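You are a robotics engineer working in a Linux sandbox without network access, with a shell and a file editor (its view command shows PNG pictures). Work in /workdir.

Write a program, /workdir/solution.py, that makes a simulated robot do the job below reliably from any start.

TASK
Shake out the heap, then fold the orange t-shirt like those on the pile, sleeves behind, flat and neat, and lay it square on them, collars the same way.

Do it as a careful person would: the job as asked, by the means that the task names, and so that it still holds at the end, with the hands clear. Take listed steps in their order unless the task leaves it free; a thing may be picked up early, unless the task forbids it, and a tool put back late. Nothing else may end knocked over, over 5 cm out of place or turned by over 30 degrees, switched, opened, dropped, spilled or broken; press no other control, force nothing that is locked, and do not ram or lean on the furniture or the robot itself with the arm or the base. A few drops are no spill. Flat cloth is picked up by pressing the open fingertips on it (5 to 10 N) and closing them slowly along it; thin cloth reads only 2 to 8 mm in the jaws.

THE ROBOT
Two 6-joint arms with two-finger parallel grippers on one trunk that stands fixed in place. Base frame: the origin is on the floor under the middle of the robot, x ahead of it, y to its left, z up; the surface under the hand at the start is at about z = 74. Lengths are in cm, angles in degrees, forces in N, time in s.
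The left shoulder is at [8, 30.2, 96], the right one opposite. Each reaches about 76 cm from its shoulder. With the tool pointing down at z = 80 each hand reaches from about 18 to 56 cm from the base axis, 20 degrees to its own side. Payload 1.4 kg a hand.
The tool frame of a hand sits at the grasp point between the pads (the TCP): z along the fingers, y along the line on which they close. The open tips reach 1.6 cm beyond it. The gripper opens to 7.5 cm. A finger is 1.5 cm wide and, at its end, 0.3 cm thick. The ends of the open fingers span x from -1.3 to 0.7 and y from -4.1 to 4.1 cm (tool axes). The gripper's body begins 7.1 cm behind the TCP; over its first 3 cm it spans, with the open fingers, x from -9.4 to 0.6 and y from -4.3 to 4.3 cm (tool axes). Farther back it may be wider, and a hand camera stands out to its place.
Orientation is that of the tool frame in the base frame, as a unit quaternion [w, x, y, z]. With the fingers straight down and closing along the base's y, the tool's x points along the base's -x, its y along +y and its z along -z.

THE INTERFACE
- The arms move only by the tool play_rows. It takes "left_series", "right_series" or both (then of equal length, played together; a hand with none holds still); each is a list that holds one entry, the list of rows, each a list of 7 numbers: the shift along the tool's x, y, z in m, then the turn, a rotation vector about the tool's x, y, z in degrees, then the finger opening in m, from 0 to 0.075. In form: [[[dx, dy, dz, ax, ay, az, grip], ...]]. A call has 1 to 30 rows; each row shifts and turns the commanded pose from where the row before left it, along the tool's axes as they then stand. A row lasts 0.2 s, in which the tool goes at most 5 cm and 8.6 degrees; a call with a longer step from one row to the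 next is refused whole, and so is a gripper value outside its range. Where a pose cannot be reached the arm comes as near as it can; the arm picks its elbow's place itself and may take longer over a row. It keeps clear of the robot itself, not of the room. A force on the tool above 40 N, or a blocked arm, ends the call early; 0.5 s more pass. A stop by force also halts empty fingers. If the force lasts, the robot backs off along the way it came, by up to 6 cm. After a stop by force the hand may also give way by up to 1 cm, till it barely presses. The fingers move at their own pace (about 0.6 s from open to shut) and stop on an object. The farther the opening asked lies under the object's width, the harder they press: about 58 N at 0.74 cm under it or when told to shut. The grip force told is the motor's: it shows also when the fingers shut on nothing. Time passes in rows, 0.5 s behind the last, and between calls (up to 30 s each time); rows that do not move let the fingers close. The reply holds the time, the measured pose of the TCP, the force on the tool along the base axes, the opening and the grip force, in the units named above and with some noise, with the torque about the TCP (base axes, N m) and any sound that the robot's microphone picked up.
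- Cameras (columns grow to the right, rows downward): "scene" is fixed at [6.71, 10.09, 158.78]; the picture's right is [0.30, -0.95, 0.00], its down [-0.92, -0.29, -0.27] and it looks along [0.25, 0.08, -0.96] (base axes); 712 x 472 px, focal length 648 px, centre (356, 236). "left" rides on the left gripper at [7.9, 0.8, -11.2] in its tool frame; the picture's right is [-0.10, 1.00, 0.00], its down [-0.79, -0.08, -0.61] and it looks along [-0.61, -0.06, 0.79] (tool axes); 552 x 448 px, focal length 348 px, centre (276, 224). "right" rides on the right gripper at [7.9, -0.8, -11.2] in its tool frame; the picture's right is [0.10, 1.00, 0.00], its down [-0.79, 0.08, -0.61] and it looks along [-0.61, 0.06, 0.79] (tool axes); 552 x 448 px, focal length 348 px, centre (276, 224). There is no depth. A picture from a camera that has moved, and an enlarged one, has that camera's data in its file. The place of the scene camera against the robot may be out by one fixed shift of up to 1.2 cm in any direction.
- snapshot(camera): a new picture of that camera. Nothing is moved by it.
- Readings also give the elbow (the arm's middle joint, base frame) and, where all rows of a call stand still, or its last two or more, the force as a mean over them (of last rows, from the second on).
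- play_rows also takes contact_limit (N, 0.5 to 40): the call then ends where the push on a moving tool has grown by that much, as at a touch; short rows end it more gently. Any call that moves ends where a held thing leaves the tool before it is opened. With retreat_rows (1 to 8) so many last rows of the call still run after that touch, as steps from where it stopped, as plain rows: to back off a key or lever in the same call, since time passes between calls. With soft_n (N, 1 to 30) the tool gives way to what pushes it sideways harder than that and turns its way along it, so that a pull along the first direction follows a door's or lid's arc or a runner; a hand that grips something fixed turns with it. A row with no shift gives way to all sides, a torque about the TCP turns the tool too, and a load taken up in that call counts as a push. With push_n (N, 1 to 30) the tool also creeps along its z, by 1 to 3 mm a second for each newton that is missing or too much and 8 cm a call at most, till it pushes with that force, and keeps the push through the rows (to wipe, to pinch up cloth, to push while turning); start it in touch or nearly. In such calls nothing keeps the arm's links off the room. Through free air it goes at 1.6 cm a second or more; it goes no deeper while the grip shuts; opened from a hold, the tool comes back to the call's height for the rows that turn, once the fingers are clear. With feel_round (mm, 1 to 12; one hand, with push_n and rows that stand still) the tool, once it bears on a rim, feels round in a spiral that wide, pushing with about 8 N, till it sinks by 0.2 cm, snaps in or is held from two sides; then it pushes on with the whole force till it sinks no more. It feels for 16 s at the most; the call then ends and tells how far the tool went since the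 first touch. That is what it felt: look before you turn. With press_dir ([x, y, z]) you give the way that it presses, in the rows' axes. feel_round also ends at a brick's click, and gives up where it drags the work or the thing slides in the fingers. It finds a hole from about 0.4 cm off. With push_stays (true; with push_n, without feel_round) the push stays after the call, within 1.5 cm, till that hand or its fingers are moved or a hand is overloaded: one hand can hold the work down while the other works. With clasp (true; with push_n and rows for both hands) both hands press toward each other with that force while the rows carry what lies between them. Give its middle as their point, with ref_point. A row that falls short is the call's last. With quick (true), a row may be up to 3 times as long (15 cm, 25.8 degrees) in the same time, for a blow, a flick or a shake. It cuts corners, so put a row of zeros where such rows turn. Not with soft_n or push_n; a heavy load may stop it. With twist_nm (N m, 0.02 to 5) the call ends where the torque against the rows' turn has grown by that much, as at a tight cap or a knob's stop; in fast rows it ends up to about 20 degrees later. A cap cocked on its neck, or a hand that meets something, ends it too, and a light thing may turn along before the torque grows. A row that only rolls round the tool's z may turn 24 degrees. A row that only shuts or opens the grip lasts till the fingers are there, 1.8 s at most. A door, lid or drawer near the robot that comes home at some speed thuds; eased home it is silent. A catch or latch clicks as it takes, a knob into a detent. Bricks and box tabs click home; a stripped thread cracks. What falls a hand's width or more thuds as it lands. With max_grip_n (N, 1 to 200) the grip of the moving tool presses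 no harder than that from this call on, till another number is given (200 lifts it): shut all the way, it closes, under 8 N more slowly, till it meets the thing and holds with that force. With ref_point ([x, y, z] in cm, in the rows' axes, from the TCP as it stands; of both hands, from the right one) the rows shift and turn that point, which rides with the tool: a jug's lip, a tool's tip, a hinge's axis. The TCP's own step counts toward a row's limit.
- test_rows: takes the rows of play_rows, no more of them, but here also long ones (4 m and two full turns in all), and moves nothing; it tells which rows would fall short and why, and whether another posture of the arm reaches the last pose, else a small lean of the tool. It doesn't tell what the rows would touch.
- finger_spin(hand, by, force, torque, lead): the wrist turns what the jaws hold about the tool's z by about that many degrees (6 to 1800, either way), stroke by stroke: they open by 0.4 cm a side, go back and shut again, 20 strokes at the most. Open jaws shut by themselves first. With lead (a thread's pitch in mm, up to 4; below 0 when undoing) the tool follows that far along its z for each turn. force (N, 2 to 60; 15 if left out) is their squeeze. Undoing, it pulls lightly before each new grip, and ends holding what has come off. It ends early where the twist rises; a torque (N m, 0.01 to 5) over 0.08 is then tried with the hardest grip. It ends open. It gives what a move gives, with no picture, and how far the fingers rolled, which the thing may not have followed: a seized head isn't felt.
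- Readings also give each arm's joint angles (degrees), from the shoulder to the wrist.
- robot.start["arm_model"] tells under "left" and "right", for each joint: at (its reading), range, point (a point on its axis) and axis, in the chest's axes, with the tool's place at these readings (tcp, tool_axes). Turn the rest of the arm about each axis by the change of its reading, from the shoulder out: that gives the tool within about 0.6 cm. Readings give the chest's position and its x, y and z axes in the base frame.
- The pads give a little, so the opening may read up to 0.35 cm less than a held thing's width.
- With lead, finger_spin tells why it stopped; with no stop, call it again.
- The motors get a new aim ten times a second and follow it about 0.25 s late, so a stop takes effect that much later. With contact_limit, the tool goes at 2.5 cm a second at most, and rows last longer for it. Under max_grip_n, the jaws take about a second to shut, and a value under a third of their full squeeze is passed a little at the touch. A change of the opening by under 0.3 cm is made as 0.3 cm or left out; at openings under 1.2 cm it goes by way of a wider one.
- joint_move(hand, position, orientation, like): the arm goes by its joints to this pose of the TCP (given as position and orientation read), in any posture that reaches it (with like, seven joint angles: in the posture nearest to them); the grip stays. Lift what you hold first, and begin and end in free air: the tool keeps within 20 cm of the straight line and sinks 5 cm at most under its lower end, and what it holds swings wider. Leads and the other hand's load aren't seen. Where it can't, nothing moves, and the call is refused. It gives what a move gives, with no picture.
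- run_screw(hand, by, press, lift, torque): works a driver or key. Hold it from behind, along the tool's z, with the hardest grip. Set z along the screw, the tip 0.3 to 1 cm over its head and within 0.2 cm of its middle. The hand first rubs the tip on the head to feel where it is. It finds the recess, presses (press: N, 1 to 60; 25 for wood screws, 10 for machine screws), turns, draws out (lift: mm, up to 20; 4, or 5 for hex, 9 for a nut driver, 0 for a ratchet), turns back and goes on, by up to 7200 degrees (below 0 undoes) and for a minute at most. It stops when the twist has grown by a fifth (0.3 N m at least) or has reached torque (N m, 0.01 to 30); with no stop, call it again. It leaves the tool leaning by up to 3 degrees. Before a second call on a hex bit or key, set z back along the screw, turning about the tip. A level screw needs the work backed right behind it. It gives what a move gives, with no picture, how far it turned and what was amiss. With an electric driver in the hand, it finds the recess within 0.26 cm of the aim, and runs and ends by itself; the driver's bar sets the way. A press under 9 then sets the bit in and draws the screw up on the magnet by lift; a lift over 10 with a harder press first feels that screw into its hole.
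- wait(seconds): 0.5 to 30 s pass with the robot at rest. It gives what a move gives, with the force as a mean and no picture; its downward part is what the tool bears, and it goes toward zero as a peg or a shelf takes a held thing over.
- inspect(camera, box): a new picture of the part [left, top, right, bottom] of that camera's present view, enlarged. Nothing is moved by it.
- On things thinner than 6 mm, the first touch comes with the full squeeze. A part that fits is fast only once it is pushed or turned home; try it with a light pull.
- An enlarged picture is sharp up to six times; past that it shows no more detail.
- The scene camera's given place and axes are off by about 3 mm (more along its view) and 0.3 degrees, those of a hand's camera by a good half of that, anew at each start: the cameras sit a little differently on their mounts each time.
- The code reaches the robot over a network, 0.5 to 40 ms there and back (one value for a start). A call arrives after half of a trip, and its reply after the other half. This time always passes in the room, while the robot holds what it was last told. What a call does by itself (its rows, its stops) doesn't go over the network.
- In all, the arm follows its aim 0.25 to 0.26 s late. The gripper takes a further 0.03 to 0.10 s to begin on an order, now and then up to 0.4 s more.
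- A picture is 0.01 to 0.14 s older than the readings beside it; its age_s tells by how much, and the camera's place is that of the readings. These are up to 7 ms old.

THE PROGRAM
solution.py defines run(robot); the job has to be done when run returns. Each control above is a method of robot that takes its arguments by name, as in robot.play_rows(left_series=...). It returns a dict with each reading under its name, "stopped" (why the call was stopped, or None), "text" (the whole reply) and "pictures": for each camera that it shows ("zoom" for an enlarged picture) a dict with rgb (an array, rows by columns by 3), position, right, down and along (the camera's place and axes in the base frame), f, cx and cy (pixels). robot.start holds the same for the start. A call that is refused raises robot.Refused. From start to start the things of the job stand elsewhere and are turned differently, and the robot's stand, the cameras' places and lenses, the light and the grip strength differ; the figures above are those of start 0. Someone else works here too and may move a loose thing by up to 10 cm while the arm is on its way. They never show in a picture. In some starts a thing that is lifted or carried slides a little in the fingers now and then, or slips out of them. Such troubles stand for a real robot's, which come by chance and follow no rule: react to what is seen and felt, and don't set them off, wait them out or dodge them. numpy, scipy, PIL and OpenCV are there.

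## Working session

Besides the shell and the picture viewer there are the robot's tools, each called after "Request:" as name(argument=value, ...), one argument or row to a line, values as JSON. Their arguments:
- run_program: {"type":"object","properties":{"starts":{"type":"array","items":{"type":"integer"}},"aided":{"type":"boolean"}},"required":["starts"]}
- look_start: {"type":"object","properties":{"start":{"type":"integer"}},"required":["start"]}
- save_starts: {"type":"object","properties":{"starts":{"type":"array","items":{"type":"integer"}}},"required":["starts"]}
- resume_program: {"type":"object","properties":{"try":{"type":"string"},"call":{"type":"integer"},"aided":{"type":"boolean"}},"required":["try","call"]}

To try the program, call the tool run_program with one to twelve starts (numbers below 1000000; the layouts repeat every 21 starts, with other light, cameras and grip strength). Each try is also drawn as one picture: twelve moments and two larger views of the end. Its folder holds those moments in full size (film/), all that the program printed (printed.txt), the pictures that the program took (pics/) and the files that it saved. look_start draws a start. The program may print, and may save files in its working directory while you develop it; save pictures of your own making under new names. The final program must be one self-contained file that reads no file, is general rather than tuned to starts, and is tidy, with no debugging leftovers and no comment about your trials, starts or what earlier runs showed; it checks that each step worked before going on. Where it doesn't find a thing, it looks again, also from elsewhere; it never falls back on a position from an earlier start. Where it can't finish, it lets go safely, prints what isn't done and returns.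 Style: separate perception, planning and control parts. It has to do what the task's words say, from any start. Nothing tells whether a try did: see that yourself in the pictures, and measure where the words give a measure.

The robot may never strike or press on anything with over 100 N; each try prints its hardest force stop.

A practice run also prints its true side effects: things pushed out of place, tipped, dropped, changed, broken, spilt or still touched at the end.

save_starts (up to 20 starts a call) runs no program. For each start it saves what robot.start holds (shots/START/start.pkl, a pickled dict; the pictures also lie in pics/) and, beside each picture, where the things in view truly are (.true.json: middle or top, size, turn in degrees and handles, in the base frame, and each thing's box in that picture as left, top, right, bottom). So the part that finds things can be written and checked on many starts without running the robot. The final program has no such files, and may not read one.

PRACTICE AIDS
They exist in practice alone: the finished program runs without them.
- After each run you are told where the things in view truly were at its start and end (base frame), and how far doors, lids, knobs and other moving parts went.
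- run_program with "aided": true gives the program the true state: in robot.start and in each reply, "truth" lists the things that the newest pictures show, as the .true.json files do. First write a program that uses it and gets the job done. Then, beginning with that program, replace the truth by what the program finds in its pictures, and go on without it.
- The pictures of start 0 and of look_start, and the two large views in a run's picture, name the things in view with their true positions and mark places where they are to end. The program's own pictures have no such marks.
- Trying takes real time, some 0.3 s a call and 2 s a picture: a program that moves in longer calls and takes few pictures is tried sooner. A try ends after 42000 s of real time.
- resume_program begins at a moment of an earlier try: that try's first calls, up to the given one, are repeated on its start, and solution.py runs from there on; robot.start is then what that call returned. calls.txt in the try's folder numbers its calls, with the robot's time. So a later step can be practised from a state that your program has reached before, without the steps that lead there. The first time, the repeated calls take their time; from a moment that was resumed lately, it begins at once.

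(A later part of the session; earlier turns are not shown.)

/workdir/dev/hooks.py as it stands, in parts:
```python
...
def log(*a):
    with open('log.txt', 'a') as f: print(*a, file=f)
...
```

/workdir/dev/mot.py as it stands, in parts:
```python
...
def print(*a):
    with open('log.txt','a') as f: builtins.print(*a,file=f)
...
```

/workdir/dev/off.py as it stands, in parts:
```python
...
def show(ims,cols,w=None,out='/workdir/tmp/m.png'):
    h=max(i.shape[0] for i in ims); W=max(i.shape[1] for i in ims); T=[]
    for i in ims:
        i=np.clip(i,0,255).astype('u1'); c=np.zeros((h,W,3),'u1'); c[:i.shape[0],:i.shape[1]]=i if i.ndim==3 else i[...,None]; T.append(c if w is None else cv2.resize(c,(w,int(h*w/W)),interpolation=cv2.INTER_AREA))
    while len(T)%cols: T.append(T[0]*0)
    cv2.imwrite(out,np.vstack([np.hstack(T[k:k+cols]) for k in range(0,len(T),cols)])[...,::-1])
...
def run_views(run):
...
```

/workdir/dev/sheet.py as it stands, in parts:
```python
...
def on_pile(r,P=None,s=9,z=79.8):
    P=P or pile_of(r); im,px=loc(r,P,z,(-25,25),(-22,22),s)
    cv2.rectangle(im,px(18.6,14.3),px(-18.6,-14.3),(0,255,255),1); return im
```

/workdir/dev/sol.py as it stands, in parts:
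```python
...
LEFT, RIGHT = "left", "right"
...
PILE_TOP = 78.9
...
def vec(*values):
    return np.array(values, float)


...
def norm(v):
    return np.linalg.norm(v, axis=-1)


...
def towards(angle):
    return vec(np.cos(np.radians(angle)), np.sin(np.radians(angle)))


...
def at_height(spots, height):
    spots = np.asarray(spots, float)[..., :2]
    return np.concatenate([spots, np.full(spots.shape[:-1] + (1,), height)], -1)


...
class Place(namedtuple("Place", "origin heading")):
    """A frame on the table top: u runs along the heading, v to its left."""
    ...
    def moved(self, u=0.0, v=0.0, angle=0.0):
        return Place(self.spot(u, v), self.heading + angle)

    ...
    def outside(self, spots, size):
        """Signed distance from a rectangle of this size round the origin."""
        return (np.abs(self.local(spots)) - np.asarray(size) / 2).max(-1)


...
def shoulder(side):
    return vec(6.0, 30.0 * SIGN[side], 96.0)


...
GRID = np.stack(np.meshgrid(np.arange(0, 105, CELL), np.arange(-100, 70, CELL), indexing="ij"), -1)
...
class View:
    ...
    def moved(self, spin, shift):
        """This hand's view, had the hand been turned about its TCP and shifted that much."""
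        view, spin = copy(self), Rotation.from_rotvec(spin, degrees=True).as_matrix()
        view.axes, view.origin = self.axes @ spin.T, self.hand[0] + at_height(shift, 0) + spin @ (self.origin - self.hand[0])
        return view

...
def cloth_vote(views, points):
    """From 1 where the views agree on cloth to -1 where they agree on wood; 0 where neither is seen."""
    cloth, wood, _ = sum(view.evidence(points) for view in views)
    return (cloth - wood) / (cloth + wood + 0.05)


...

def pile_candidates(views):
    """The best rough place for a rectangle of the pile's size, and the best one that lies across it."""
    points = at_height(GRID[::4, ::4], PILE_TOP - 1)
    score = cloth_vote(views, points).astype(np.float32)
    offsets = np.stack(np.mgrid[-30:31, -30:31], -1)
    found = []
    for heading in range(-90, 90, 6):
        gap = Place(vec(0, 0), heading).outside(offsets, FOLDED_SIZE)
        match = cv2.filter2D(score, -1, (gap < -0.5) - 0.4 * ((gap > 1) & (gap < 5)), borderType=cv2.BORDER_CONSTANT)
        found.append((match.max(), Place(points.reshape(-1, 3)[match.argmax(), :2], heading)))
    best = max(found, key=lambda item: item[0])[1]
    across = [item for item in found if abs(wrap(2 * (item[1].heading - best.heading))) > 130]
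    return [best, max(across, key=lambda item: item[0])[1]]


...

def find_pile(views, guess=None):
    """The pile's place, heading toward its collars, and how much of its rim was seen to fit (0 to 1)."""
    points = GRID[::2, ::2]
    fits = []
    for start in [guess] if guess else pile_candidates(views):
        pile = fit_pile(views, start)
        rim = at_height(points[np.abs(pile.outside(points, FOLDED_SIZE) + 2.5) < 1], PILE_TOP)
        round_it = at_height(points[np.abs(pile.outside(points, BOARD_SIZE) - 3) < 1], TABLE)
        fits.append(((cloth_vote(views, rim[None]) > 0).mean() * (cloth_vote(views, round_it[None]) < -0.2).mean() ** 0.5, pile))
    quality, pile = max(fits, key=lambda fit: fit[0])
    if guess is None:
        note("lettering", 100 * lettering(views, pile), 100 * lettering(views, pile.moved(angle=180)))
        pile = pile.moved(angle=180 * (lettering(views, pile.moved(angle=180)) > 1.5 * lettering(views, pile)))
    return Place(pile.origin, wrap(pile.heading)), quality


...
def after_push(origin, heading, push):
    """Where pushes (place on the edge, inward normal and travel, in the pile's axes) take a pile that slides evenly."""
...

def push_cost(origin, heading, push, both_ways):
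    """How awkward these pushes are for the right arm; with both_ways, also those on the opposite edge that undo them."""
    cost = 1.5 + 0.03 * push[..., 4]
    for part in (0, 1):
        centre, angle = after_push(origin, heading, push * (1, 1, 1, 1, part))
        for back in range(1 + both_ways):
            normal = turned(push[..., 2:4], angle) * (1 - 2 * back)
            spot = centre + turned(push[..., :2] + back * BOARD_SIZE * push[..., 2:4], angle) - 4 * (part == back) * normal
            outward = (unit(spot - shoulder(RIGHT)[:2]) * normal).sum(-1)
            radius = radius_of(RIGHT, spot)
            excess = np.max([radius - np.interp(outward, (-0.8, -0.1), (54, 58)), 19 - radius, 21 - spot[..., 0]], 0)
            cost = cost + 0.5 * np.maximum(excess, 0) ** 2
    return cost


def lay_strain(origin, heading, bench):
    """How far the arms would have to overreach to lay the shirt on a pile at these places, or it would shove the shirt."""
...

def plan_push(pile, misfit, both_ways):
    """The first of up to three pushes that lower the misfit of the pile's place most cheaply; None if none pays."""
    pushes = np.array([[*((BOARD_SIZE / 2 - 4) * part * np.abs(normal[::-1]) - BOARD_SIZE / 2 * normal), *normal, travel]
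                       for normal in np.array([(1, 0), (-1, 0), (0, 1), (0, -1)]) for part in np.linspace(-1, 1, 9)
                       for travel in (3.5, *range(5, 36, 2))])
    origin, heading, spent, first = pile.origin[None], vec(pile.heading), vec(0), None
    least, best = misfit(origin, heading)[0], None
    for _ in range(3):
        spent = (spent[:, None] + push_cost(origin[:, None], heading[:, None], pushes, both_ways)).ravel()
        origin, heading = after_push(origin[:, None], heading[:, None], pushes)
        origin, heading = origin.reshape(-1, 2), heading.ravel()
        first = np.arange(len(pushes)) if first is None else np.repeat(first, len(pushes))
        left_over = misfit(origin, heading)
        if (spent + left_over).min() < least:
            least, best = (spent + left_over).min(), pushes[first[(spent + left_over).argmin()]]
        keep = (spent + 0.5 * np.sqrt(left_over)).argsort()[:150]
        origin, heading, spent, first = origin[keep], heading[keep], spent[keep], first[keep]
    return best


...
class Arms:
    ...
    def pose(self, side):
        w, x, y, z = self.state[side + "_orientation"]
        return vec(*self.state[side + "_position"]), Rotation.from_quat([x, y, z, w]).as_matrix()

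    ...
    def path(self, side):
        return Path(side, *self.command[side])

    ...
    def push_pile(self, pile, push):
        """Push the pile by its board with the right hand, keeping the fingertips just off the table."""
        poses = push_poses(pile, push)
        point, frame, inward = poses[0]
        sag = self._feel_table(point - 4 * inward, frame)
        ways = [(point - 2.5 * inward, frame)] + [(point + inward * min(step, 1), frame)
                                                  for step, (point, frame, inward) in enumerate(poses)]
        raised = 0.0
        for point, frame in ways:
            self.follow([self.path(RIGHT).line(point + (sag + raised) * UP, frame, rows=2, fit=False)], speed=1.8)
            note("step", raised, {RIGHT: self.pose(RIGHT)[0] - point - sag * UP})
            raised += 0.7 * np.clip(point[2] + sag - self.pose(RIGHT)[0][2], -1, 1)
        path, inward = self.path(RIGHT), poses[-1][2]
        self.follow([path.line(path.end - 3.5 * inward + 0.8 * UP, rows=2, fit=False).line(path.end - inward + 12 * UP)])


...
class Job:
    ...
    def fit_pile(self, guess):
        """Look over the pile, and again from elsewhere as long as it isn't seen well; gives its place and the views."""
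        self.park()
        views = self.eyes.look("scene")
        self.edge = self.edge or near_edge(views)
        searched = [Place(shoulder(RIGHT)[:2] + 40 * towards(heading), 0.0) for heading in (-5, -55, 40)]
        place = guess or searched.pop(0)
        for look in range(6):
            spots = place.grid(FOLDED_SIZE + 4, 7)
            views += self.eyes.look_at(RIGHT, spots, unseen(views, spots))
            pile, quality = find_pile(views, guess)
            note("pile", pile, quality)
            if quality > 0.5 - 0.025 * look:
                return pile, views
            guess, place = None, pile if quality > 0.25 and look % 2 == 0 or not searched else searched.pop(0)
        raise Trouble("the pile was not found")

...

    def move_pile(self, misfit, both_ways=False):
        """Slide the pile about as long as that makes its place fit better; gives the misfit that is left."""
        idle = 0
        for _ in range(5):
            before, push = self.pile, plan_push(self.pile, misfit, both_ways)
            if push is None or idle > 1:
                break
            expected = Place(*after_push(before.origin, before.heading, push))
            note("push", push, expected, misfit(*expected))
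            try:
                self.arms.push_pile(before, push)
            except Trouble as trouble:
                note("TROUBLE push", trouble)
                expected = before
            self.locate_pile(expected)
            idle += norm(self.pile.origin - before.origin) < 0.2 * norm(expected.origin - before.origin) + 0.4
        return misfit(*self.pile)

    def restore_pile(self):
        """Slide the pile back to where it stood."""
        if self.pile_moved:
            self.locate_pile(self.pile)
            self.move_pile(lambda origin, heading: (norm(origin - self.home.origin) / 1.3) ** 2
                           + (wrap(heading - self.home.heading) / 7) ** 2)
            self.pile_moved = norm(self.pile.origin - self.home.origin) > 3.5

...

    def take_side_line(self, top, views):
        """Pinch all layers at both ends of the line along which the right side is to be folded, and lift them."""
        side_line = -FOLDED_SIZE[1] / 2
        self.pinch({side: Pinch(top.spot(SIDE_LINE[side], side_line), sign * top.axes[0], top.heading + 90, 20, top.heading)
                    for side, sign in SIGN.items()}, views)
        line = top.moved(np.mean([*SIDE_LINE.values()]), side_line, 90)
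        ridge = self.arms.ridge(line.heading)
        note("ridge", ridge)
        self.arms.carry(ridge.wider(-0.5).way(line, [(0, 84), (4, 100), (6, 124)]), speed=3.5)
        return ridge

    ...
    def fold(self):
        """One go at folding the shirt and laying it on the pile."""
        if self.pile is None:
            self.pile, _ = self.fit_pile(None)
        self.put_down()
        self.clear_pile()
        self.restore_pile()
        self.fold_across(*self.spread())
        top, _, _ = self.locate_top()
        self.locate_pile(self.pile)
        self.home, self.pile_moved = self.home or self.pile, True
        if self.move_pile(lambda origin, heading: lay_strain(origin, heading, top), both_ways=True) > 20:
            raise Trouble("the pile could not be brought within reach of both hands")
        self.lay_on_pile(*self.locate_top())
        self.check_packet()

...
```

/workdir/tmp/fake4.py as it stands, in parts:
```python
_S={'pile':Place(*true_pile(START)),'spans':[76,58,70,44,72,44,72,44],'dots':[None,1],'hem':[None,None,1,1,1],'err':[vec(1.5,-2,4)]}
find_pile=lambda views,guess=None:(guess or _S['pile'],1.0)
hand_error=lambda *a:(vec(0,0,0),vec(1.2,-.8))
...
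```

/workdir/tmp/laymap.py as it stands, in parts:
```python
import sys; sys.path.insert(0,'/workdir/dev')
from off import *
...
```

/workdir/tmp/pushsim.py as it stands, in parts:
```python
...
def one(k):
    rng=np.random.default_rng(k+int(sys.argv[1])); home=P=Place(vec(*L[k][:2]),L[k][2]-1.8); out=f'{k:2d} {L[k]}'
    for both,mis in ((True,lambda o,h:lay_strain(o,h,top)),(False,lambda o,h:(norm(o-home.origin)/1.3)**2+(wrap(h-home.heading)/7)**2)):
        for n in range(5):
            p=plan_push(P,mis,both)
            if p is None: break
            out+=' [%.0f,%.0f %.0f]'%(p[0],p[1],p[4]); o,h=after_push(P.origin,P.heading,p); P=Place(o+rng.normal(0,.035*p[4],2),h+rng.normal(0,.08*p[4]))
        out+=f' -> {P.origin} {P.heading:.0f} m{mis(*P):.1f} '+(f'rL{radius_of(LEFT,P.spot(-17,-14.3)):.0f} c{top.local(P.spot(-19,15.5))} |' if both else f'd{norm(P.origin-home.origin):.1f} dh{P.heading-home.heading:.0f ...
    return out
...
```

```bash
cd /workdir; sed -n '/push \[-15.  -15.5   0.    1.   19/,/lettering/p' runs/043_start87/log.txt | grep -v "step" | cut -c1-330 | sed 's/T \[\[.*top 7[0-9.]*//'; grep -hE "^   push \[|^   pile " runs/042_start8[0-9]/log.txt runs/042_start79/log.txt | awk '/push/{p=$0} /pile/{if(p!="")print p, " => ", $0; p=""}' | cut -c1-140
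```

```text
   push [-15.  -15.5   0.    1.   19. ] (48.9,-17.5,-12.1) 5.21
   push cost 5.6
#6 [travel<_feel_table<push_pile] 5s t=141.7 | r [ 38.7 -53.   80.6] e[-0.7  0.1  0.8] 2d F[0 0 2] g0.0
#7 [_feel_table<push_pile<move_pile] 1s t=143.7 | r [ 38.8 -53.2  76.2] e[ 0.2 -0.5  1.6] 1d F[ 0 -1  6] g0.0
   sag 0.35
#8 [push_pile<move_pile] 1s t=144.7 | r [ 39.  -52.9  76.1] e[-0.  -1.2 -0.1] 2d F[ 5 -7  0] g0.0
#9 [push_pile<move_pile] 1s t=145.6 | r [ 38.1 -50.3  76. ] e[-0.3 -1.1 -0.3] 2d F[ 3 -6  1] g0.0
#10 [push_pile<move_pile] 1s t=146.7 | r [ 35.9 -45.8  76. ] e[-0.1 -1.  -0.5] 2d F[ 2 -4 -1] g0.0
#11 [push_pile<move_pile] 1s t=147.8 | r [ 34.1 -42.4  76.1] e[-0.2 -1.3 -0.6] 2d F[ 3 -5 -3] g0.0
#12 [push_pile<move_pile] 1s t=148.9 | r [ 32.7 -38.6  76.2] e[-0.1 -1.3 -0.5] 2d F[ 2 -3 -2] g0.0
#13 [push_pile<move_pile] 1s t=150.0 | r [ 31.3 -34.6  76.3] e[-0.5 -1.1 -0.5] 2d F[ 2 -5 -3] g0.0
#14 [push_pile<move_pile] 6s t=151.2 | r [ 30.6 -30.6  76.3] e[-0.5 -1.1 -0.5] 2d F[ 2 -5 -1] g0.0
#15 [push_pile<move_pile] 3s t=152.7 | r [ 30.7 -34.4  89.2] e[ 0.6 -0.4 -0.4] 2d F[ 1  1 -1] g0.0
#16 [travel<park<fit_pile] 1s t=154.0 | r [ 19.1 -53.3 100.5] e[ 0.9 -0.4  0.5] 5d F[-2  3 -1] g4.51
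#17 see scene 
#18 [travel<look_at<fit_pile] 2s t=156.8 | r [ 47.  -25.2 108.9] e[-0.8  0.3 -0.1] 3d F[-6  0 -4] g0.0
#19 see right  P78 [50.5, -18.7] -9.0 P76 [50.0, -18.0] -12.0 P74 [50.4, -18.4] -11.0
   pile (50.1,-18.4,-10.8) 0.73
   dot 1.12 [ 47.  -17.9  78.9]
   top dot [-2.9  0.1]
   push [-3.8 15.5  0.  -1.  25. ] (48.0,-42.2,2.1) 327.32
   push cost 7.19
#20 [travel<_feel_table<push_pile] 4s t=160.4 | r [48.7  2.6 80.1] e[-0.6  0.1  0.5] 2d F[-1 -1  0] g0.0
#21 [_feel_table<push_pile<move_pile] 12s t=162.3 | r [48.7  2.2 75.5] e[0.4 0.4 1.9] 2d F[0 2 4] g0.0
   sag -0.14
#22 [push_pile<move_pile] 10s t=163.2 | r [49.   1.6 75.2] e[-0.   0.6 -0.4] 1d F[5 8 0] g0.0
#23 [push_pile<move_pile] 9s t=164.1 | r [48.2 -1.6 74.8] e[-0.3 -0.2 -1.2] 2d F[ 5  6 -1] g0.0
#24 [push_pile<move_pile] 13s t=165.2 | r [46.8 -4.3 74.9] e[-0.6  1.4 -1.8] 3d F[ 5  8 -4] g0.0
#25 [push_pile<move_pile] 9s t=166.1 | r [46.9 -9.1 76.5] e[ 0.5  0.1 -0.8] 1d F[ 5  5 -2] g0.0
#26 [push_pile<move_pile] 1s t=167.1 | r [ 46.  -12.6  76.1] e[ 0.3  0.  -0.8] 1d F[ 5  5 -3] g0.0
#27 [push_pile<move_pile] 1s t=168.0 | r [ 44.8 -16.   76.1] e[-0.2  0.2 -0.7] 1d F[ 4  5 -2] g0.0
#28 [push_pile<move_pile] 1s t=168.9 | r [ 44.  -19.6  75.9] e[-0.4  0.1 -0.7] 1d F[ 3  4 -1] g0.0
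#29 [push_pile<move_pile] 1s t=169.8 | r [ 43.3 -23.2  75.9] e[-0.5  0.  -0.7] 2d F[ 4  4 -3] g0.0
#30 [push_pile<move_pile] 1s t=170.7 | r [ 42.7 -26.9  75.8] e[-0.7  0.  -0.8] 2d F[ 3  4 -3] g0.0
#31 [push_pile<move_pile] 1s t=172.2 | r [ 43.9 -22.2  88.5] e[ 0.6  0.2 -0.9] 1d F[ 0 -1 -3] g0.0
#32 [travel<park<fit_pile] 2s t=174.5 | r [ 17.8 -53.6  99.4] e[-0.4 -0.6 -0.6] 2d F[-1  0 -3] g4.54
#33 see scene 
#34 [travel<look_at<fit_pile] 2s t=175.9 | r [ 42.4 -36.1 107.9] e[-0.1  0.  -1.1] 6d F[-1  1 -2] g0.0
#35 see right  P78 [51.9, -38.9] 23.0 P76 [51.2, -38.8] 21.0 P74 [50.0, -20.9] -7.0
   pile (51.0,-32.3,13.7) 0.34
#36 [travel<look_at<fit_pile] 2s t=177.6 | r [ 46.1 -19.   96.7] e[-0.5  0.  -0.3] 1d F[-6 -1 -4] g0.0
#37 see right  P74 [50.0, -20.9] -7.0 P78 [51.9, -38.9] 23.0 P76 [51.2, -38.8] 21.0
   lettering 1.6 0.57
   push [16.  15.5  0.  -1.   5. ] (39.8,-38.3,3.2) 240.0  =>     pile (38.7,-38.3,5.7) 0.88
   push [-16.  -15.5   0.    1.   31. ] (45.1,-20.9,-40.3) 0.34  =>     pile (45.8,-20.1,-38.3) 0.9
   push [16.  15.5  0.  -1.  11. ] (47.3,-38.1,3.5) 246.7  =>     pile (47.5,-38.4,4.0) 0.5
   push [-12.  -15.5   0.    1.   27. ] (51.5,-20.5,-32.8) 0.52  =>     pile (50.3,-19.1,-28.1) 0.7
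   push [-16.   15.5   0.   -1.   33. ] (49.4,-37.9,21.7) 21.53  =>     pile (50.4,-39.5,14.4) 0.43
   push [ -4.  -15.5   0.    1.    9. ] (48.5,-31.6,9.2) 11.79  =>     pile (50.4,-32.3,5.5) 0.48
   push [-16.   15.5   0.   -1.    9. ] (51.1,-37.6,18.3) 26.76  =>     pile (50.9,-37.2,17.0) 0.46
   push [ -4.  -15.5   0.    1.   11. ] (49.0,-27.5,9.7) 20.75  =>     pile (49.1,-27.3,7.2) 0.52
   push [-16.   15.5   0.   -1.   11. ] (50.6,-34.6,23.6) 14.02  =>     pile (51.7,-32.7,24.6) 0.52
   push [-16.  -15.5   0.    1.   19. ] (53.4,-30.0,-46.9) 1.07  =>     pile (52.9,-29.2,-45.0) 0.73
   push [-16.   15.5   0.   -1.   17. ] (47.5,-37.7,-17.1) 1.25  =>     pile (45.7,-36.8,-20.4) 0.81
   push [-16.  -15.5   0.    1.   21. ] (54.2,-24.7,-38.2) 1.27  =>     pile (53.8,-24.0,-36.5) 0.82
   push [-16.   15.5   0.   -1.   21. ] (48.5,-35.5,-6.8) 0.54  =>     pile (48.3,-36.4,-9.1) 0.84
   push [-16.  -15.5   0.    1.   21. ] (49.4,-17.4,-17.4) 8.41  =>     pile (48.3,-17.0,-14.7) 0.75
   push [-19.  13.   1.   0.   9.] (53.7,-19.2,-27.4) 2.27  =>     pile (48.2,-17.0,-14.2) 0.76
   push [-19.  13.   1.   0.  11.] (54.9,-19.8,-29.7) 2.38  =>     pile (48.3,-17.1,-14.7) 0.74
   push [-19.  13.   1.   0.   9.] (53.7,-19.2,-27.3) 2.29  =>     pile (48.2,-17.0,-14.2) 0.75
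   push [-19.  13.   1.   0.  11.] (54.9,-19.8,-29.7) 2.37  =>     pile (48.3,-17.1,-14.7) 0.74
   push [-16.   15.5   0.   -1.   21. ] (48.3,-29.2,16.2) 0.77  =>     pile (48.4,-22.7,-2.0) 0.87
   push [-12.   15.5   0.   -1.   11. ] (49.0,-30.0,12.9) 0.17  =>     pile (48.9,-28.7,9.0) 0.87
   push [-16.   15.5   0.   -1.    2. ] (49.4,-29.6,12.0) 0.32  =>     pile (48.9,-28.8,9.1) 0.87
   push [-16.   15.5   0.   -1.    2. ] (49.4,-29.7,12.1) 0.3  =>     pile (49.0,-28.9,9.4) 0.7
   push [-16.   15.5   0.   -1.    2. ] (49.4,-29.8,12.4) 0.26  =>     pile (49.0,-29.1,10.1) 0.66
   push [-16.  -15.5   0.    1.   25. ] (49.6,-16.4,-18.3) 6.53  =>     pile (49.3,-15.9,-15.2) 0.69
   push [-19.  13.   1.   0.   9.] (54.7,-18.4,-27.8) 2.97  =>     pile (55.1,-18.1,-24.7) 0.69
   push [-16.   15.5   0.   -1.   29. ] (53.6,-34.5,18.8) 13.03  =>     pile (53.9,-36.0,13.6) 0.7
```

```bash
cd /workdir; cat > tmp/pz.py <<'E'
import sys,re,glob
for f in sorted(sum([glob.glob(f'/workdir/runs/{a}*/log.txt') for a in sys.argv[1:]],[])):
    cur=None
    for l in open(f):
        if l.startswith('   push ['): cur=[f.split('/')[-2][-2:],' '.join(l.split()[1:-1])]; z=[]; sag=None; F=[]
        elif cur and l.startswith('   sag'): sag=l.split()[1]
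        elif cur and l.startswith('   step'): z.append(l.strip().rstrip(']').split()[-1].rstrip(']'))
        elif cur and '[push_pile' in l: F.append(re.search(r'F\[(.*?)\]',l).group(1).split()[-1])
        elif cur and 'P74' in l: cur.append(' '.join(re.findall(r'P7[468] \[.*?\] \S+',l)))
        elif cur and l.startswith('   pile'): print(*cur[:2],'sag',sag,'z',' '.join(z),'| Fz',' '.join(F[:-1]),'\n      ',*cur[2:3],l.strip()); cur=None
E
python3 tmp/pz.py 041 042 043
```

```text
74 [-16. -15.5 0. 1. 21. ] (48.1,-21.9,-40.2) sag 0.11 z -0.2 -0.1 -0.1 -0. 0. 0.1 0.3 -0.1 | Fz -1 -3 -4 -3 -2 -3 -1 -2 
       P78 [47.3, -21.0] -36.0 P76 [47.1, -20.2] -38.0 P74 [47.3, -20.7] -37.0 pile (46.7,-20.4,-36.5) 0.81
74 [-16. 15.5 0. -1. 19. ] (42.0,-31.4,-7.7) sag -0.13 z -0.1 -0. -0.1 -0.3 -0.3 -0.3 0.2 | Fz 2 0 -2 -2 -2 -2 -3 
       P78 [41.7, -32.5] -7.0 P76 [41.2, -31.8] -9.0 P74 [41.6, -32.2] -8.0 pile (40.9,-32.6,-8.5) 0.7
79 [-16. -15.5 0. 1. 25. ] (49.6,-16.4,-18.3) sag 0.13 z -0.2 -0.2 -0.2 -0.2 0. 0.1 0.1 -0.1 0.3 | Fz 0 0 -1 -2 -2 -2 -2 -3 -3 
       P78 [49.0, -16.1] -13.0 P76 [48.5, -15.4] -15.0 P74 [48.9, -15.9] -14.0 pile (49.3,-15.9,-15.2) 0.69
79 [-19. 13. 1. 0. 9.] (54.7,-18.4,-27.8) sag 0.21 z 0. 0.4 -0.1 0.1 -0.2 | Fz 1 3 2 2 2 
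       P78 [54.6, -18.1] -23.0 P76 [54.3, -17.4] -25.0 P74 [54.6, -17.8] -24.0 pile (55.1,-18.1,-24.7) 0.69
79 [-16. 15.5 0. -1. 29. ] (53.6,-34.5,18.8) sag 0.2 z -0.1 -0.1 -0.1 -0.2 -0.3 -0.2 0.1 0.5 0.4 0.3 | Fz 0 0 -1 -1 -1 -3 -3 -1 1 0 
       P78 [55.0, -35.4] 17.0 P76 [54.3, -35.0] 14.0 P74 [54.8, -35.1] 15.0 pile (53.9,-36.0,13.6) 0.7
81 [16. 15.5 0. -1. 5. ] (39.8,-38.3,3.2) sag 0.03 z -0.1 -0.1 -0.1 -0.1 | Fz 1 1 2 0 
       P78 [40.1, -39.1] 8.0 P76 [39.4, -38.6] 5.0 P74 [39.9, -38.9] 6.0 pile (38.7,-38.3,5.7) 0.88
81 [-16. -15.5 0. 1. 31. ] (45.1,-20.9,-40.3) sag 0.24 z -0.1 -0.1 -0.2 -0.1 0.1 0.1 0.2 0.4 0.3 0.1 | Fz 0 -2 -3 -2 0 0 2 -2 -1 3 
       P78 [47.1, -21.8] -37.0 P76 [46.9, -21.0] -40.0 P74 [47.0, -21.6] -38.0 pile (45.8,-20.1,-38.3) 0.9
82 [16. 15.5 0. -1. 11. ] (47.3,-38.1,3.5) sag 0.06 z -0.1 -0.1 0.1 0.5 0.8 | Fz -1 -1 0 1 8 
       P78 [47.0, -38.5] 10.0 P76 [46.3, -38.1] 7.0 P74 [46.8, -38.3] 8.0 pile (47.5,-38.4,4.0) 0.5
82 [-12. -15.5 0. 1. 27. ] (51.5,-20.5,-32.8) sag 0.13 z -0.1 -0.1 -0.2 -0.3 -0.3 -0.1 0.2 0.1 0. | Fz 0 0 1 1 -2 -2 -4 -2 -2 
       P78 [50.5, -19.3] -27.0 P76 [50.2, -18.5] -29.0 P74 [50.4, -19.0] -28.0 pile (50.3,-19.1,-28.1) 0.7
82 [-16. 15.5 0. -1. 33. ] (49.4,-37.9,21.7) sag 0.18 z -0. -0.1 -0.2 -0.2 -0.2 -0.1 0.1 0.2 0. -0. 0.1 | Fz 1 -1 0 -1 -2 -3 -2 -2 -2 -2 -3 
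       P78 [50.2, -39.5] 19.0 P76 [49.5, -39.1] 17.0 P74 [50.0, -39.3] 18.0 pile (50.4,-39.5,14.4) 0.43
82 [ -4. -15.5 0. 1. 9. ] (48.5,-31.6,9.2) sag -0.01 z -0. -0.1 -0.1 -0.2 -0.2 | Fz 1 0 0 0 -1 
       P78 [50.2, -32.5] 9.0 P76 [49.5, -32.0] 7.0 P74 [50.0, -32.3] 8.0 pile (50.4,-32.3,5.5) 0.48
82 [-16. 15.5 0. -1. 9. ] (51.1,-37.6,18.3) sag -0.05 z -0.1 -0.2 -0.1 -0.2 0.1 | Fz -1 -2 -2 -4 -2 
       P78 [51.2, -37.5] 21.0 P76 [50.4, -37.2] 19.0 P74 [50.9, -37.3] 20.0 pile (50.9,-37.2,17.0) 0.46
82 [ -4. -15.5 0. 1. 11. ] (49.0,-27.5,9.7) sag -0.07 z -0.1 -0.1 -0.1 -0.2 -0.2 | Fz 0 0 -1 -2 -3 
       P78 [48.8, -28.3] 14.0 P76 [48.0, -27.9] 11.0 P74 [48.6, -28.1] 13.0 pile (49.1,-27.3,7.2) 0.52
82 [-16. 15.5 0. -1. 11. ] (50.6,-34.6,23.6) sag 0.02 z -0.2 -0.2 -0.1 -0.3 0. | Fz -2 -1 -2 -3 -3 
       P78 [51.8, -33.1] 29.0 P76 [50.9, -32.9] 26.0 P74 [51.5, -32.9] 27.0 pile (51.7,-32.7,24.6) 0.52
84 [-16. -15.5 0. 1. 19. ] (53.4,-30.0,-46.9) sag 0.31 z -0.2 0.1 -0. -0.2 -0. -0. -0.2 | Fz -2 -2 -2 -2 -3 -2 -2 
       P78 [52.3, -29.5] -43.0 P76 [52.2, -28.7] -46.0 P74 [52.4, -29.3] -45.0 pile (52.9,-29.2,-45.0) 0.73
84 [-16. 15.5 0. -1. 17. ] (47.5,-37.7,-17.1) sag -0.21 z -0.2 -0.2 -0.2 -0.1 -0. 0.1 0.2 | Fz 0 0 -2 -3 -2 -3 -2 
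       P78 [47.7, -39.0] -20.0 P76 [47.4, -38.3] -23.0 P74 [47.7, -38.7] -22.0 pile (45.7,-36.8,-20.4) 0.81
86 [-16. -15.5 0. 1. 21. ] (54.2,-24.7,-38.2) sag 0.09 z -0.2 -0.2 -0.2 -0.1 -0.1 -0.1 -0.2 0.2 | Fz 0 -1 -1 -2 -2 -2 -2 -2 
       P78 [53.7, -24.3] -36.0 P76 [53.6, -23.5] -38.0 P74 [53.7, -24.0] -37.0 pile (53.8,-24.0,-36.5) 0.82
86 [-16. 15.5 0. -1. 21. ] (48.5,-35.5,-6.8) sag -0.22 z -0.1 -0.1 -0.1 -0.1 -0.2 -0.2 -0.1 0. | Fz 1 -1 -2 -1 0 -3 -2 -3 
       P78 [48.6, -36.4] -8.0 P76 [48.1, -35.7] -11.0 P74 [48.5, -36.1] -10.0 pile (48.3,-36.4,-9.1) 0.84
87 [-16. -15.5 0. 1. 21. ] (49.4,-17.4,-17.4) sag 0.35 z -0.1 -0.2 -0.3 -0.1 0.1 -0. 0.1 0. | Fz 0 0 -2 -3 -2 -2 -2 -1 
       P78 [48.7, -17.5] -13.0 P76 [48.2, -16.8] -16.0 P74 [48.6, -17.2] -14.0 pile (48.3,-17.0,-14.7) 0.75
87 [-19. 13. 1. 0. 9.] (53.7,-19.2,-27.4) sag -0.5 z -0.3 -0.2 1.1 0.3 0.1 | Fz 0 -1 2 2 3 
       P78 [48.7, -17.5] -13.0 P76 [48.2, -16.8] -16.0 P74 [48.6, -17.2] -14.0 pile (48.2,-17.0,-14.2) 0.76
87 [-19. 13. 1. 0. 11.] (54.9,-19.8,-29.7) sag -0.37 z -0.3 -0.2 0.9 0.4 0.3 | Fz 0 -1 2 2 2 
       P78 [48.7, -17.5] -13.0 P76 [48.2, -16.8] -16.0 P74 [48.6, -17.2] -14.0 pile (48.3,-17.1,-14.7) 0.74
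87 [-19. 13. 1. 0. 9.] (53.7,-19.2,-27.3) sag -0.49 z -0.3 -0.1 0.9 0.3 0.2 | Fz 0 0 2 2 2 
       P78 [48.7, -17.5] -13.0 P76 [48.2, -16.8] -16.0 P74 [48.6, -17.2] -14.0 pile (48.2,-17.0,-14.2) 0.75
87 [-19. 13. 1. 0. 11.] (54.9,-19.8,-29.7) sag -0.22 z -0.2 -0.1 0.7 0.5 0.3 | Fz 0 -1 3 2 2 
       P78 [48.7, -17.5] -13.0 P76 [48.2, -16.8] -16.0 P74 [48.6, -17.2] -14.0 pile (48.3,-17.1,-14.7) 0.74
87 [-16. 15.5 0. -1. 21. ] (48.3,-29.2,16.2) sag 0.04 z -0.3 -0.3 -0.4 -0. -0. 0.1 0.3 0.1 | Fz 0 -1 -3 -3 -3 -4 -3 -2 
       pile (48.4,-22.7,-2.0) 0.87
87 [-12. 15.5 0. -1. 11. ] (49.0,-30.0,12.9) sag 0.22 z -0.2 -0.3 -0.3 -0.3 -0.1 | Fz 1 1 -1 -2 -2 
       P78 [49.7, -28.9] 12.0 P76 [49.0, -28.5] 9.0 P74 [49.6, -28.7] 11.0 pile (48.9,-28.7,9.0) 0.87
87 [-16. 15.5 0. -1. 2. ] (49.4,-29.6,12.0) sag -0.38 z -0.5 -0.2 0.2 | Fz -2 -3 -2 
       P78 [49.8, -29.0] 12.0 P76 [49.1, -28.6] 10.0 P74 [49.6, -28.8] 11.0 pile (48.9,-28.8,9.1) 0.87
87 [-16. 15.5 0. -1. 2. ] (49.4,-29.7,12.1) sag -0.37 z -0.5 -0.1 0.2 | Fz -2 -2 -1 
       P78 [49.8, -29.1] 12.0 P76 [49.1, -28.6] 10.0 P74 [49.6, -28.9] 11.0 pile (49.0,-28.9,9.4) 0.7
87 [-16. 15.5 0. -1. 2. ] (49.4,-29.8,12.4) sag -0.37 z -0.5 -0.2 0.2 | Fz -1 -2 -2 
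       P78 [49.8, -29.2] 13.0 P76 [49.1, -28.8] 10.0 P74 [49.6, -29.0] 11.0 pile (49.0,-29.1,10.1) 0.66
87 [-15. -15.5 0. 1. 19. ] (48.9,-17.5,-12.1) sag 0.35 z -0.1 -0.2 -0.3 -0.1 0. 0. 0.1 | Fz 0 1 -1 -3 -2 -3 -1 
       P78 [50.5, -18.7] -9.0 P76 [50.0, -18.0] -12.0 P74 [50.4, -18.4] -11.0 pile (50.1,-18.4,-10.8) 0.73
87 [-3.8 15.5 0. -1. 25. ] (48.0,-42.2,2.1) sag -0.14 z -0.4 -0.9 -0.9 0.7 0.2 0.2 0.1 -0. -0.1 | Fz 0 -1 -4 -2 -3 -2 -1 -3 -3 
       P78 [51.9, -38.9] 23.0 P76 [51.2, -38.8] 21.0 P74 [50.0, -20.9] -7.0 pile (51.0,-32.3,13.7) 0.34
87 [-15. 15.5 0. -1. 9. ] (51.1,23.6,62.3) sag -0.04 z -0.1 -0.2 -0.3 -0.4 -0.3 | Fz 1 -1 0 -1 0 
       P74 [50.0, -20.9] -7.0 pile (46.1,21.1,52.5) 0.79
87 [-15. -15.5 0. 1. 3.5] (44.4,22.5,47.7) sag 0.08 z -0.3 -0.5 -0.7 | Fz 2 0 -3 
       pile (46.1,22.2,54.9) 0.74
87 [-15. -15.5 0. 1. 3.5] (44.3,23.5,50.1) sag 0.26 z -0.3 -0.5 -0.7 | Fz 1 -1 -3 
       pile (47.1,22.3,57.4) 0.75
```

```bash
cd /workdir; python3 - <<'E'
def sub(p,a,b):
    s=open(p).read(); assert s.count(a)==1,(p,a,s.count(a)); open(p,'w').write(s.replace(a,b))
p='src/d_planning.py'
sub(p,'''def push_cost(origin, heading, push, both_ways):
    """How awkward these pushes are for the right arm; with both_ways, also those on the opposite edge that undo them."""
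    cost = 1.5 + 0.03 * push[..., 4]
    for part in (0, 1):
        centre, angle = after_push(origin, heading, push * (1, 1, 1, 1, part))
        for back in range(1 + both_ways):''','''def push_cost(origin, heading, push, bench):
    """How awkward these pushes are for the right arm; while the shirt is on the bench, also those that will undo them."""
    cost = 3 + 0.08 * push[..., 4]
    for part in (0, 1):
        centre, angle = after_push(origin, heading, push * (1, 1, 1, 1, part))
        for back in (0, 1) if bench else (0,):''')
sub(p,'''            cost = cost + 0.5 * np.maximum(excess, 0) ** 2
''','''            if bench and not back:
                excess = np.maximum(excess, -2 * bench.moved(18).outside(spot, (46, 78)))
            cost = cost + 0.5 * np.maximum(excess, 0) ** 2
''')
sub(p,"def plan_push(pile, misfit, both_ways):","def plan_push(pile, misfit, bench):")
sub(p,"pushes, both_ways)).ravel()","pushes, bench)).ravel()")
p='src/f_task.py'
sub(p,"def move_pile(self, misfit, both_ways=False):","def move_pile(self, misfit, bench=None):")
sub(p,"plan_push(self.pile, misfit, both_ways)","plan_push(self.pile, misfit, bench)")
sub(p,"lay_strain(origin, heading, top), both_ways=True)","lay_strain(origin, heading, top), top)")
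sub(p,"self.home.origin) / 1.3) ** 2","self.home.origin) / 1.1) ** 2")
sub(p,'''        searched = [Place(shoulder(RIGHT)[:2] + 40 * towards(heading), 0.0) for heading in (-5, -55, 40)]
        place = guess or searched.pop(0)
''','''        searched = [guess or Place(shoulder(RIGHT)[:2] + 40 * towards(heading), 0.0) for heading in (-5, -55, 40)]
        place = searched.pop(0)
''')
sub(p,"pile, quality = find_pile(views, guess)","pile, quality = find_pile(views, guess, search=not guess or look > 0)")
sub(p,"guess, place = None, pile if quality","place = pile if quality")
p='src/c_perception.py'
sub(p,'''def pile_candidates(views):
    """The best rough place for a rectangle of the pile's size, and the best one that lies across it."""
    points = at_height(GRID[::4, ::4], PILE_TOP - 1)
    score = cloth_vote(views, points).astype(np.float32)
''','''def pile_candidates(views, guess):
    """The best rough place for a rectangle of the pile's size: near the guess, or else anywhere, with the best one across it."""
    points = at_height(GRID[::4, ::4], PILE_TOP - 1)
    score = cloth_vote(views, points).astype(np.float32)
    near = norm(points[..., :2] - guess.origin) < 16 if guess else True
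''')
sub(p,"    for heading in range(-90, 90, 6):","    for heading in guess.heading + np.arange(-36, 37, 6) if guess else range(-90, 90, 6):")
sub(p,"match = cv2.filter2D(score,","match = near * cv2.filter2D(score,")
sub(p,"    return [best, max(across, key=lambda item: item[0])[1]]","    return [best, guess or max(across, key=lambda item: item[0])[1]]")
sub(p,"def find_pile(views, guess=None):","def find_pile(views, guess, search):")
sub(p,"for start in [guess] if guess else pile_candidates(views):","for start in pile_candidates(views, guess) if search else [guess]:")
p='src/e_control.py'
sub(p,"self.pose(RIGHT)[0][2], -1, 1)","self.pose(RIGHT)[0][2], -0.7, 0.35)")
sub('dev/t_j.py',"top), both_ways=True)","top), top)")
sub('tmp/fake4.py',"lambda views,guess=None:","lambda views,guess,search:")
sub('tmp/pushsim.py',"((True,lambda o,h:lay_strain(o,h,top)),(False,","((top,lambda o,h:lay_strain(o,h,top)),(None,")
sub('tmp/pushsim.py',"/1.3)","/1.1)")
E
python3 build.py dev dev/t_j.py; python3 tmp/pushsim.py 1; grep -n "find_pile(" dev/*.py tmp/*.py | grep -v "sol.py" | cut -c1-150; rm -f tmp/tk/*
```

```text
 0 (47, -39.5, -17) [-15,-16 17] -> [ 52.7 -29.7] -42 m2.0 rL64 c[ 36.6 -25. ] | [-15,16 17] -> [ 46.5 -38.5] -18 m1.0 d1.1 dh1
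 1 (46, -34, 11) [-15,-16 21] -> [ 47.4 -21.1] -20 m1.0 rL62 c[ 22.2 -29.2] | [-15,16 21] -> [ 44.2 -33. ] 10 m3.5 d2.1 dh1
 2 (50, -36, -5) [-15,-16 19] -> [ 55.5 -26.4] -32 m5.7 rL65 c[ 34.2 -23.9] | [-15,16 17] -> [ 51.3 -36.7] -9 m2.0 d1.5 dh-2
 3 (50, -30, 17) [-15,-16 21] -> [ 49.3 -16.8] -11 m4.6 rL62 c[ 20.  -28.5] | [-15,16 21] -> [ 50.7 -31.3] 18 m1.9 d1.5 dh3
 4 (47.5, -36, -14) [-15,-16 17] -> [ 52.  -27.2] -40 m0.1 rL62 c[ 33.8 -24.2] | [-15,16 15] -> [ 47.6 -34.9] -19 m1.1 d1.1 dh-3
 5 (46, -32, 13) [-15,-16 21] -> [ 47.5 -17.4] -22 m3.2 rL58 c[ 20.3 -25.6] | [-15,16 23] -> [ 45.9 -31.1] 12 m0.8 d1.0 dh1
 6 (51, -35, -8) [-15,-16 17] -> [ 55.  -24.8] -34 m1.4 rL63 c[ 33.1 -22.5] | [-15,16 17] -> [ 50.4 -35.1] -12 m0.4 d0.6 dh-2
 7 (41, -32, 2) [-8,-16 17] -> [ 42.  -18.1] -18 m2.2 rL59 c[ 15.7 -31.2] | [-11,16 19] -> [ 40.2 -33.9] 5 m3.9 d2.0 dh5
 8 (43, -33, 5) [-15,-16 19] -> [ 44.5 -21. ] -25 m0.4 rL59 c[ 20.8 -28.9] | [-15,16 19] -> [ 42.4 -32. ] -0 m1.4 d1.2 dh-3
 9 (49, -35, -19) [-15,-16 13] -> [ 52.6 -28.1] -39 m1.0 rL63 c[ 34.9 -24.5] | [-15,16 13] -> [ 48.5 -35.4] -21 m0.3 d0.6 dh-1
10 (59, -26, 20) [-8,-16 7] [-15,-16 13] -> [ 56.7 -11.6] -6 m14.7 rL63 c[ 22.2 -21.8] | [-15,16 23] -> [ 59.6 -26. ] 27 m1.8 d0.6 dh9
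11 (44, -33.5, -8) [-15,-16 15] -> [ 47.3 -24. ] -30 m0.0 rL61 c[ 25.6 -28. ] | [-15,16 15] -> [ 44.5 -32.2] -10 m1.7 d1.4 dh-1
13 (43, -32, 11) [-11,-16 19] -> [ 44.1 -18.3] -16 m0.2 rL60 c[ 17.3 -30.6] | [-11,16 19] -> [ 40.9 -32.8] 9 m4.2 d2.2 dh-0
14 (43, -34, 9) [-15,-16 21] -> [ 43.6 -21.5] -21 m0.8 rL61 c[ 19.6 -31.6] | [-15,16 21] -> [ 41.7 -34.3] 9 m1.5 d1.3 dh2
15 (49, -33, -9) [-15,-16 17] -> [ 52.8 -22.6] -33 m3.2 rL61 c[ 29.9 -22.4] | [-15,16 17] -> [ 49.5 -31.6] -10 m1.8 d1.4 dh1
16 (50, -31, 20) [-15,-16 23] -> [ 50.3 -16.2] -14 m4.3 rL61 c[ 20.7 -26. ] | [-15,16 23] -> [ 49.6 -32.3] 17 m1.5 d1.3 dh-1
17 (44, -36, -4) [-15,-16 19] -> [ 47.6 -25.3] -31 m0.3 rL62 c[ 27.1 -28.4] | [-15,16 17] -> [ 43.4 -34.3] -6 m2.6 d1.8 dh-0
18 (40, -37, 13) [-8,-16 23] -> [ 39.6 -16.2] -10 m4.7 rL59 c[ 11.8 -34.5] | [-8,16 23] -> [ 39.5 -35.7] 9 m1.8 d1.4 dh-2
19 (46, -32, 24) [-15,-16 25] -> [ 44.3 -15.2] -9 m1.8 rL60 c[ 14.9 -31. ] | [-11,16 23] -> [ 46.  -32.2] 18 m0.4 d0.2 dh-4
20 (48, -35, -10) [-15,-16 17] -> [ 52.5 -24.2] -38 m0.5 rL60 c[ 31.9 -22.1] | [-15,16 19] -> [ 48.6 -35.2] -13 m0.4 d0.7 dh-1
tmp/regress.py:11:    p,q=find_pile(V); out+=f' pile {T.local(p.origin)} {wrap(p.heading-T.heading):.1f} q{q:.2f} n{len(V)} edge {near_edge(V[:1])}'
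tmp/t10.py:12:    p,q=find_pile(V); print(d[5:],len(V),'err',P.local(p.origin),round(wrap(p.heading-P.heading),1),'q %.2f'%q,'t %.1f %.1f'%(t1,time.ti
tmp/t4.py:8:        try: p,seen=find_pile([V[n] for n in ns])
tmp/t7.py:6:    t=time.time(); p,q=find_pile(V); print(s,p.origin-P.origin if P else p,round(p.heading-(P.heading if P else 0),1),round(q,2),round(tim
```

Request:
resume_program(
  try="042_start87",
  call=73,
  aided=true,
)

```text
start 87: the program ran to its end; ended at 190 s after 39 calls; force stops 0; side effects: shirt board was pushed out of place; picture: runs/044_start87/film.png
truly, at the start (base frame, cm): orange t-shirt middle [31.4, 23.5, 78.1], its own corners (two of the hem, then the upper outer ends) [[21.9, 22.2, 74.9], [32.3, 25.7, 74.1], [22.8, 12.8, 74.8], [23.9, 29.9, 74.1]], the middle of its top edge [42.0, 20.0, 74.4], 12% lying open
truly, at the end (base frame, cm): orange t-shirt middle [43.1, -16.5, 81.0], its own corners (two of the hem, then the upper outer ends) [[32.5, -14.7, 79.3], [33.2, -7.7, 79.5], [55.5, -17.7, 80.8], [54.0, -13.8, 79.0]], the middle of its top edge [63.6, -19.2, 79.1], 28% lying open; folded orange t-shirt middle [49.7, -18.9, 77.9], turned -99.0 degrees; folded orange t-shirt middle [49.3, -18.1, 76.0], turned -102.0 degrees; shirt board middle [49.8, -18.4, 74.5], turned -101.0 degrees
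```

Request:
resume_program(
  try="042_start87",
  call=73,
  aided=true,
)

```text
start 87: the program ran to its end; ended at 191 s after 40 calls; force stops 0; side effects: shirt board was pushed out of place; picture: runs/045_start87/film.png
truly, at the start (base frame, cm): orange t-shirt middle [31.4, 23.5, 78.1], its own corners (two of the hem, then the upper outer ends) [[21.9, 22.2, 74.9], [32.3, 25.7, 74.1], [22.8, 12.8, 74.8], [23.9, 29.9, 74.1]], the middle of its top edge [42.0, 20.0, 74.4], 12% lying open
truly, at the end (base frame, cm): orange t-shirt middle [48.5, -18.0, 80.6], its own corners (two of the hem, then the upper outer ends) [[55.5, -20.1, 79.2], [55.8, -25.7, 79.7], [54.4, -18.9, 80.6], [58.0, -16.3, 79.0]], the middle of its top edge [66.4, -23.2, 79.1], 31% lying open; folded orange t-shirt middle [49.9, -19.0, 77.9], turned -98.0 degrees; folded orange t-shirt middle [49.4, -18.3, 76.0], turned -101.0 degrees; shirt board middle [49.9, -18.3, 74.5], turned -101.0 degrees
```

Request:
resume_program(
  try="042_start87",
  call=73,
  aided=true,
)

```text
start 87: the program ran to its end; ended at 193 s after 39 calls; force stops 0; side effects: shirt board was pushed out of place; picture: runs/046_start87/film.png
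truly, at the start (base frame, cm): orange t-shirt middle [31.4, 23.5, 78.1], its own corners (two of the hem, then the upper outer ends) [[21.9, 22.2, 74.9], [32.3, 25.7, 74.1], [22.8, 12.8, 74.8], [23.9, 29.9, 74.1]], the middle of its top edge [42.0, 20.0, 74.4], 12% lying open
truly, at the end (base frame, cm): orange t-shirt middle [50.1, -18.4, 80.0], its own corners (two of the hem, then the upper outer ends) [[66.9, -11.0, 79.1], [61.2, -29.4, 79.9], [54.9, -19.2, 79.4], [58.4, -15.0, 79.0]], the middle of its top edge [67.6, -23.1, 79.1], 32% lying open; folded orange t-shirt middle [50.5, -19.4, 77.9], turned -98.0 degrees; folded orange t-shirt middle [50.1, -18.6, 76.0], turned -101.0 degrees; shirt board middle [50.6, -18.5, 74.5], turned -101.0 degrees
```

```bash
cd /workdir; cat > tmp/jx.py <<'E'
import sys,re,glob; sys.path.insert(0,'/workdir/dev')
from sheet import *
runs=[glob.glob(f'/workdir/runs/{int(a):03d}_*')[0].split('/')[-1] for a in sys.argv[1:]]; ims=[]
for run in runs:
    L=open(f'/workdir/runs/{run}/log.txt').read().split('\n'); print(run,L[0]); on=False; g=[]
    for l in L:
        if 'press' in l[:20] and 'take_side' in l: on=True; print('   press',re.findall(r'e\[.*?\]|F\[.*?\]',l), re.search(r'\] (\d+s)',l).group(1))
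        if on and ' t=' in l and len(re.findall(r' g(\S+)',l))==2 and 'park' not in l and 'let_go' not in l: g.append('/'.join(re.findall(r' g(\S+)',l)))
        if l.startswith(('   LOCAL bench','   LOCAL free','   laid','   packet','TROUBLE','CRASH','WARN')) : print(l[:200])
    print('   gaps',*g)
    R=run_views(run); rs=[r for r in R if r['camera']=='scene' and not r['zoom']]; r=rs[-1]
    T=[x for q in R[::-1] for x in q['truth'] or [] if x['name'].startswith('folded') and x['centre'][2]>77]
    P=Place(vec(*T[0]['centre'][:2]),T[0]['yaw']+90)
    im=on_pile(r,P,s=9,z=79.8); cv2.putText(im,run[:3],(4,14),0,.5,(255,255,255),1); ims.append(im)
show(ims,min(3,len(ims)))
E
rm -f tmp/m.png; python3 tmp/jx.py 44 45 46
```

```text
044_start87 VARIANT 0 {}
   LOCAL bench own [[29.7, 21.0], [26.8, -20.1], [25.2, -20.0], [23.0, 29.5], [36.1, -0.2]] box [[24.6, -27.1], [24.1, 30.9], [2.0, 23.3], [0.9, -22.8]] 0.5 77.1
   press ['e[ 0.6 -0.1  0.8]', 'F[0 2 9]', 'e[1.3 2.  5.3]', 'F[ 0 -1 12]'] 31s
   laid [ 1.3 -0.7  0. ]
   LOCAL free own [[-17.1, 0.1], [-17.8, 7.1], [6.1, 1.6], [3.8, 5.2], [14.3, 1.7]] box [[11.6, -16.1], [14.5, 8.7], [-20.9, 9.3], [-18.2, -12.4]] 0.28 86.7
   packet [ 1.  -0.2] 0.0 [-1.6 -0.5] -0.44
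   gaps 0.57/0.19 0.36/0.19 0.34/0.19 0.34/0.19 0.32/0.19
045_start87 VARIANT 1 {'open': 6.5, 'press': (3, 7), 'lay': [(-2.5, 126.5), (20, 107.5, 0, -12), (15, 104, 0, -8), (-11.3, 86, 20), (-14.3, 82.2, 30)]}
   LOCAL bench own [[29.7, 21.0], [26.8, -20.1], [25.2, -20.0], [23.0, 29.5], [36.1, -0.2]] box [[24.6, -27.1], [24.1, 30.9], [2.0, 23.3], [0.9, -22.8]] 0.5 77.1
   press ['e[ 0.5 -0.2  0.6]', 'F[ 0 -1  7]', 'e[1.1 2.2 5.1]', 'F[ 1  1 11]'] 33s
   laid [ 1.9 -0.7 -3.5]
   LOCAL free own [[6.4, -0.9], [7.7, -6.4], [5.1, 0.1], [8.1, 3.3], [17.7, -1.9]] box [[13.1, -17.6], [14.9, 15.0], [-16.9, 9.5], [-17.8, -12.9]] 0.31 84.8
   packet [ 1.7 -0.3] 0.0 [ 0.3 -0.5] 0.39
   gaps 1.09/0.92 0.4/0.38 0.38/0.36 0.38/0.36 0.38/0.36 0.38/0.36
046_start87 VARIANT 2 {'open': 6.5, 'press': (3, 7), 'slow': 8}
   LOCAL bench own [[29.7, 21.0], [26.8, -20.1], [25.2, -20.0], [23.0, 29.5], [36.1, -0.2]] box [[24.6, -27.1], [24.1, 30.9], [2.0, 23.3], [0.9, -22.8]] 0.5 77.1
   press ['e[ 0.6 -0.2  0.6]', 'F[1 0 9]', 'e[1.3 2.4 5.1]', 'F[ 2  0 12]'] 57s
   laid [ 0.3  0.  -3. ]
   LOCAL free own [[15.1, 10.3], [13.1, -8.8], [5.0, -0.1], [7.6, 4.7], [18.2, -1.4]] box [[14.1, -16.5], [15.2, 16.3], [-15.1, 12.9], [-17.3, -13.3]] 0.32 82.6
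   packet [0.2 0.2] 0.0 [ 0.3 -0.7] 0.62
   gaps 0.67/0.67 0.38/0.59 0.36/0.59 0.36/0.59 0.32/0.57
```

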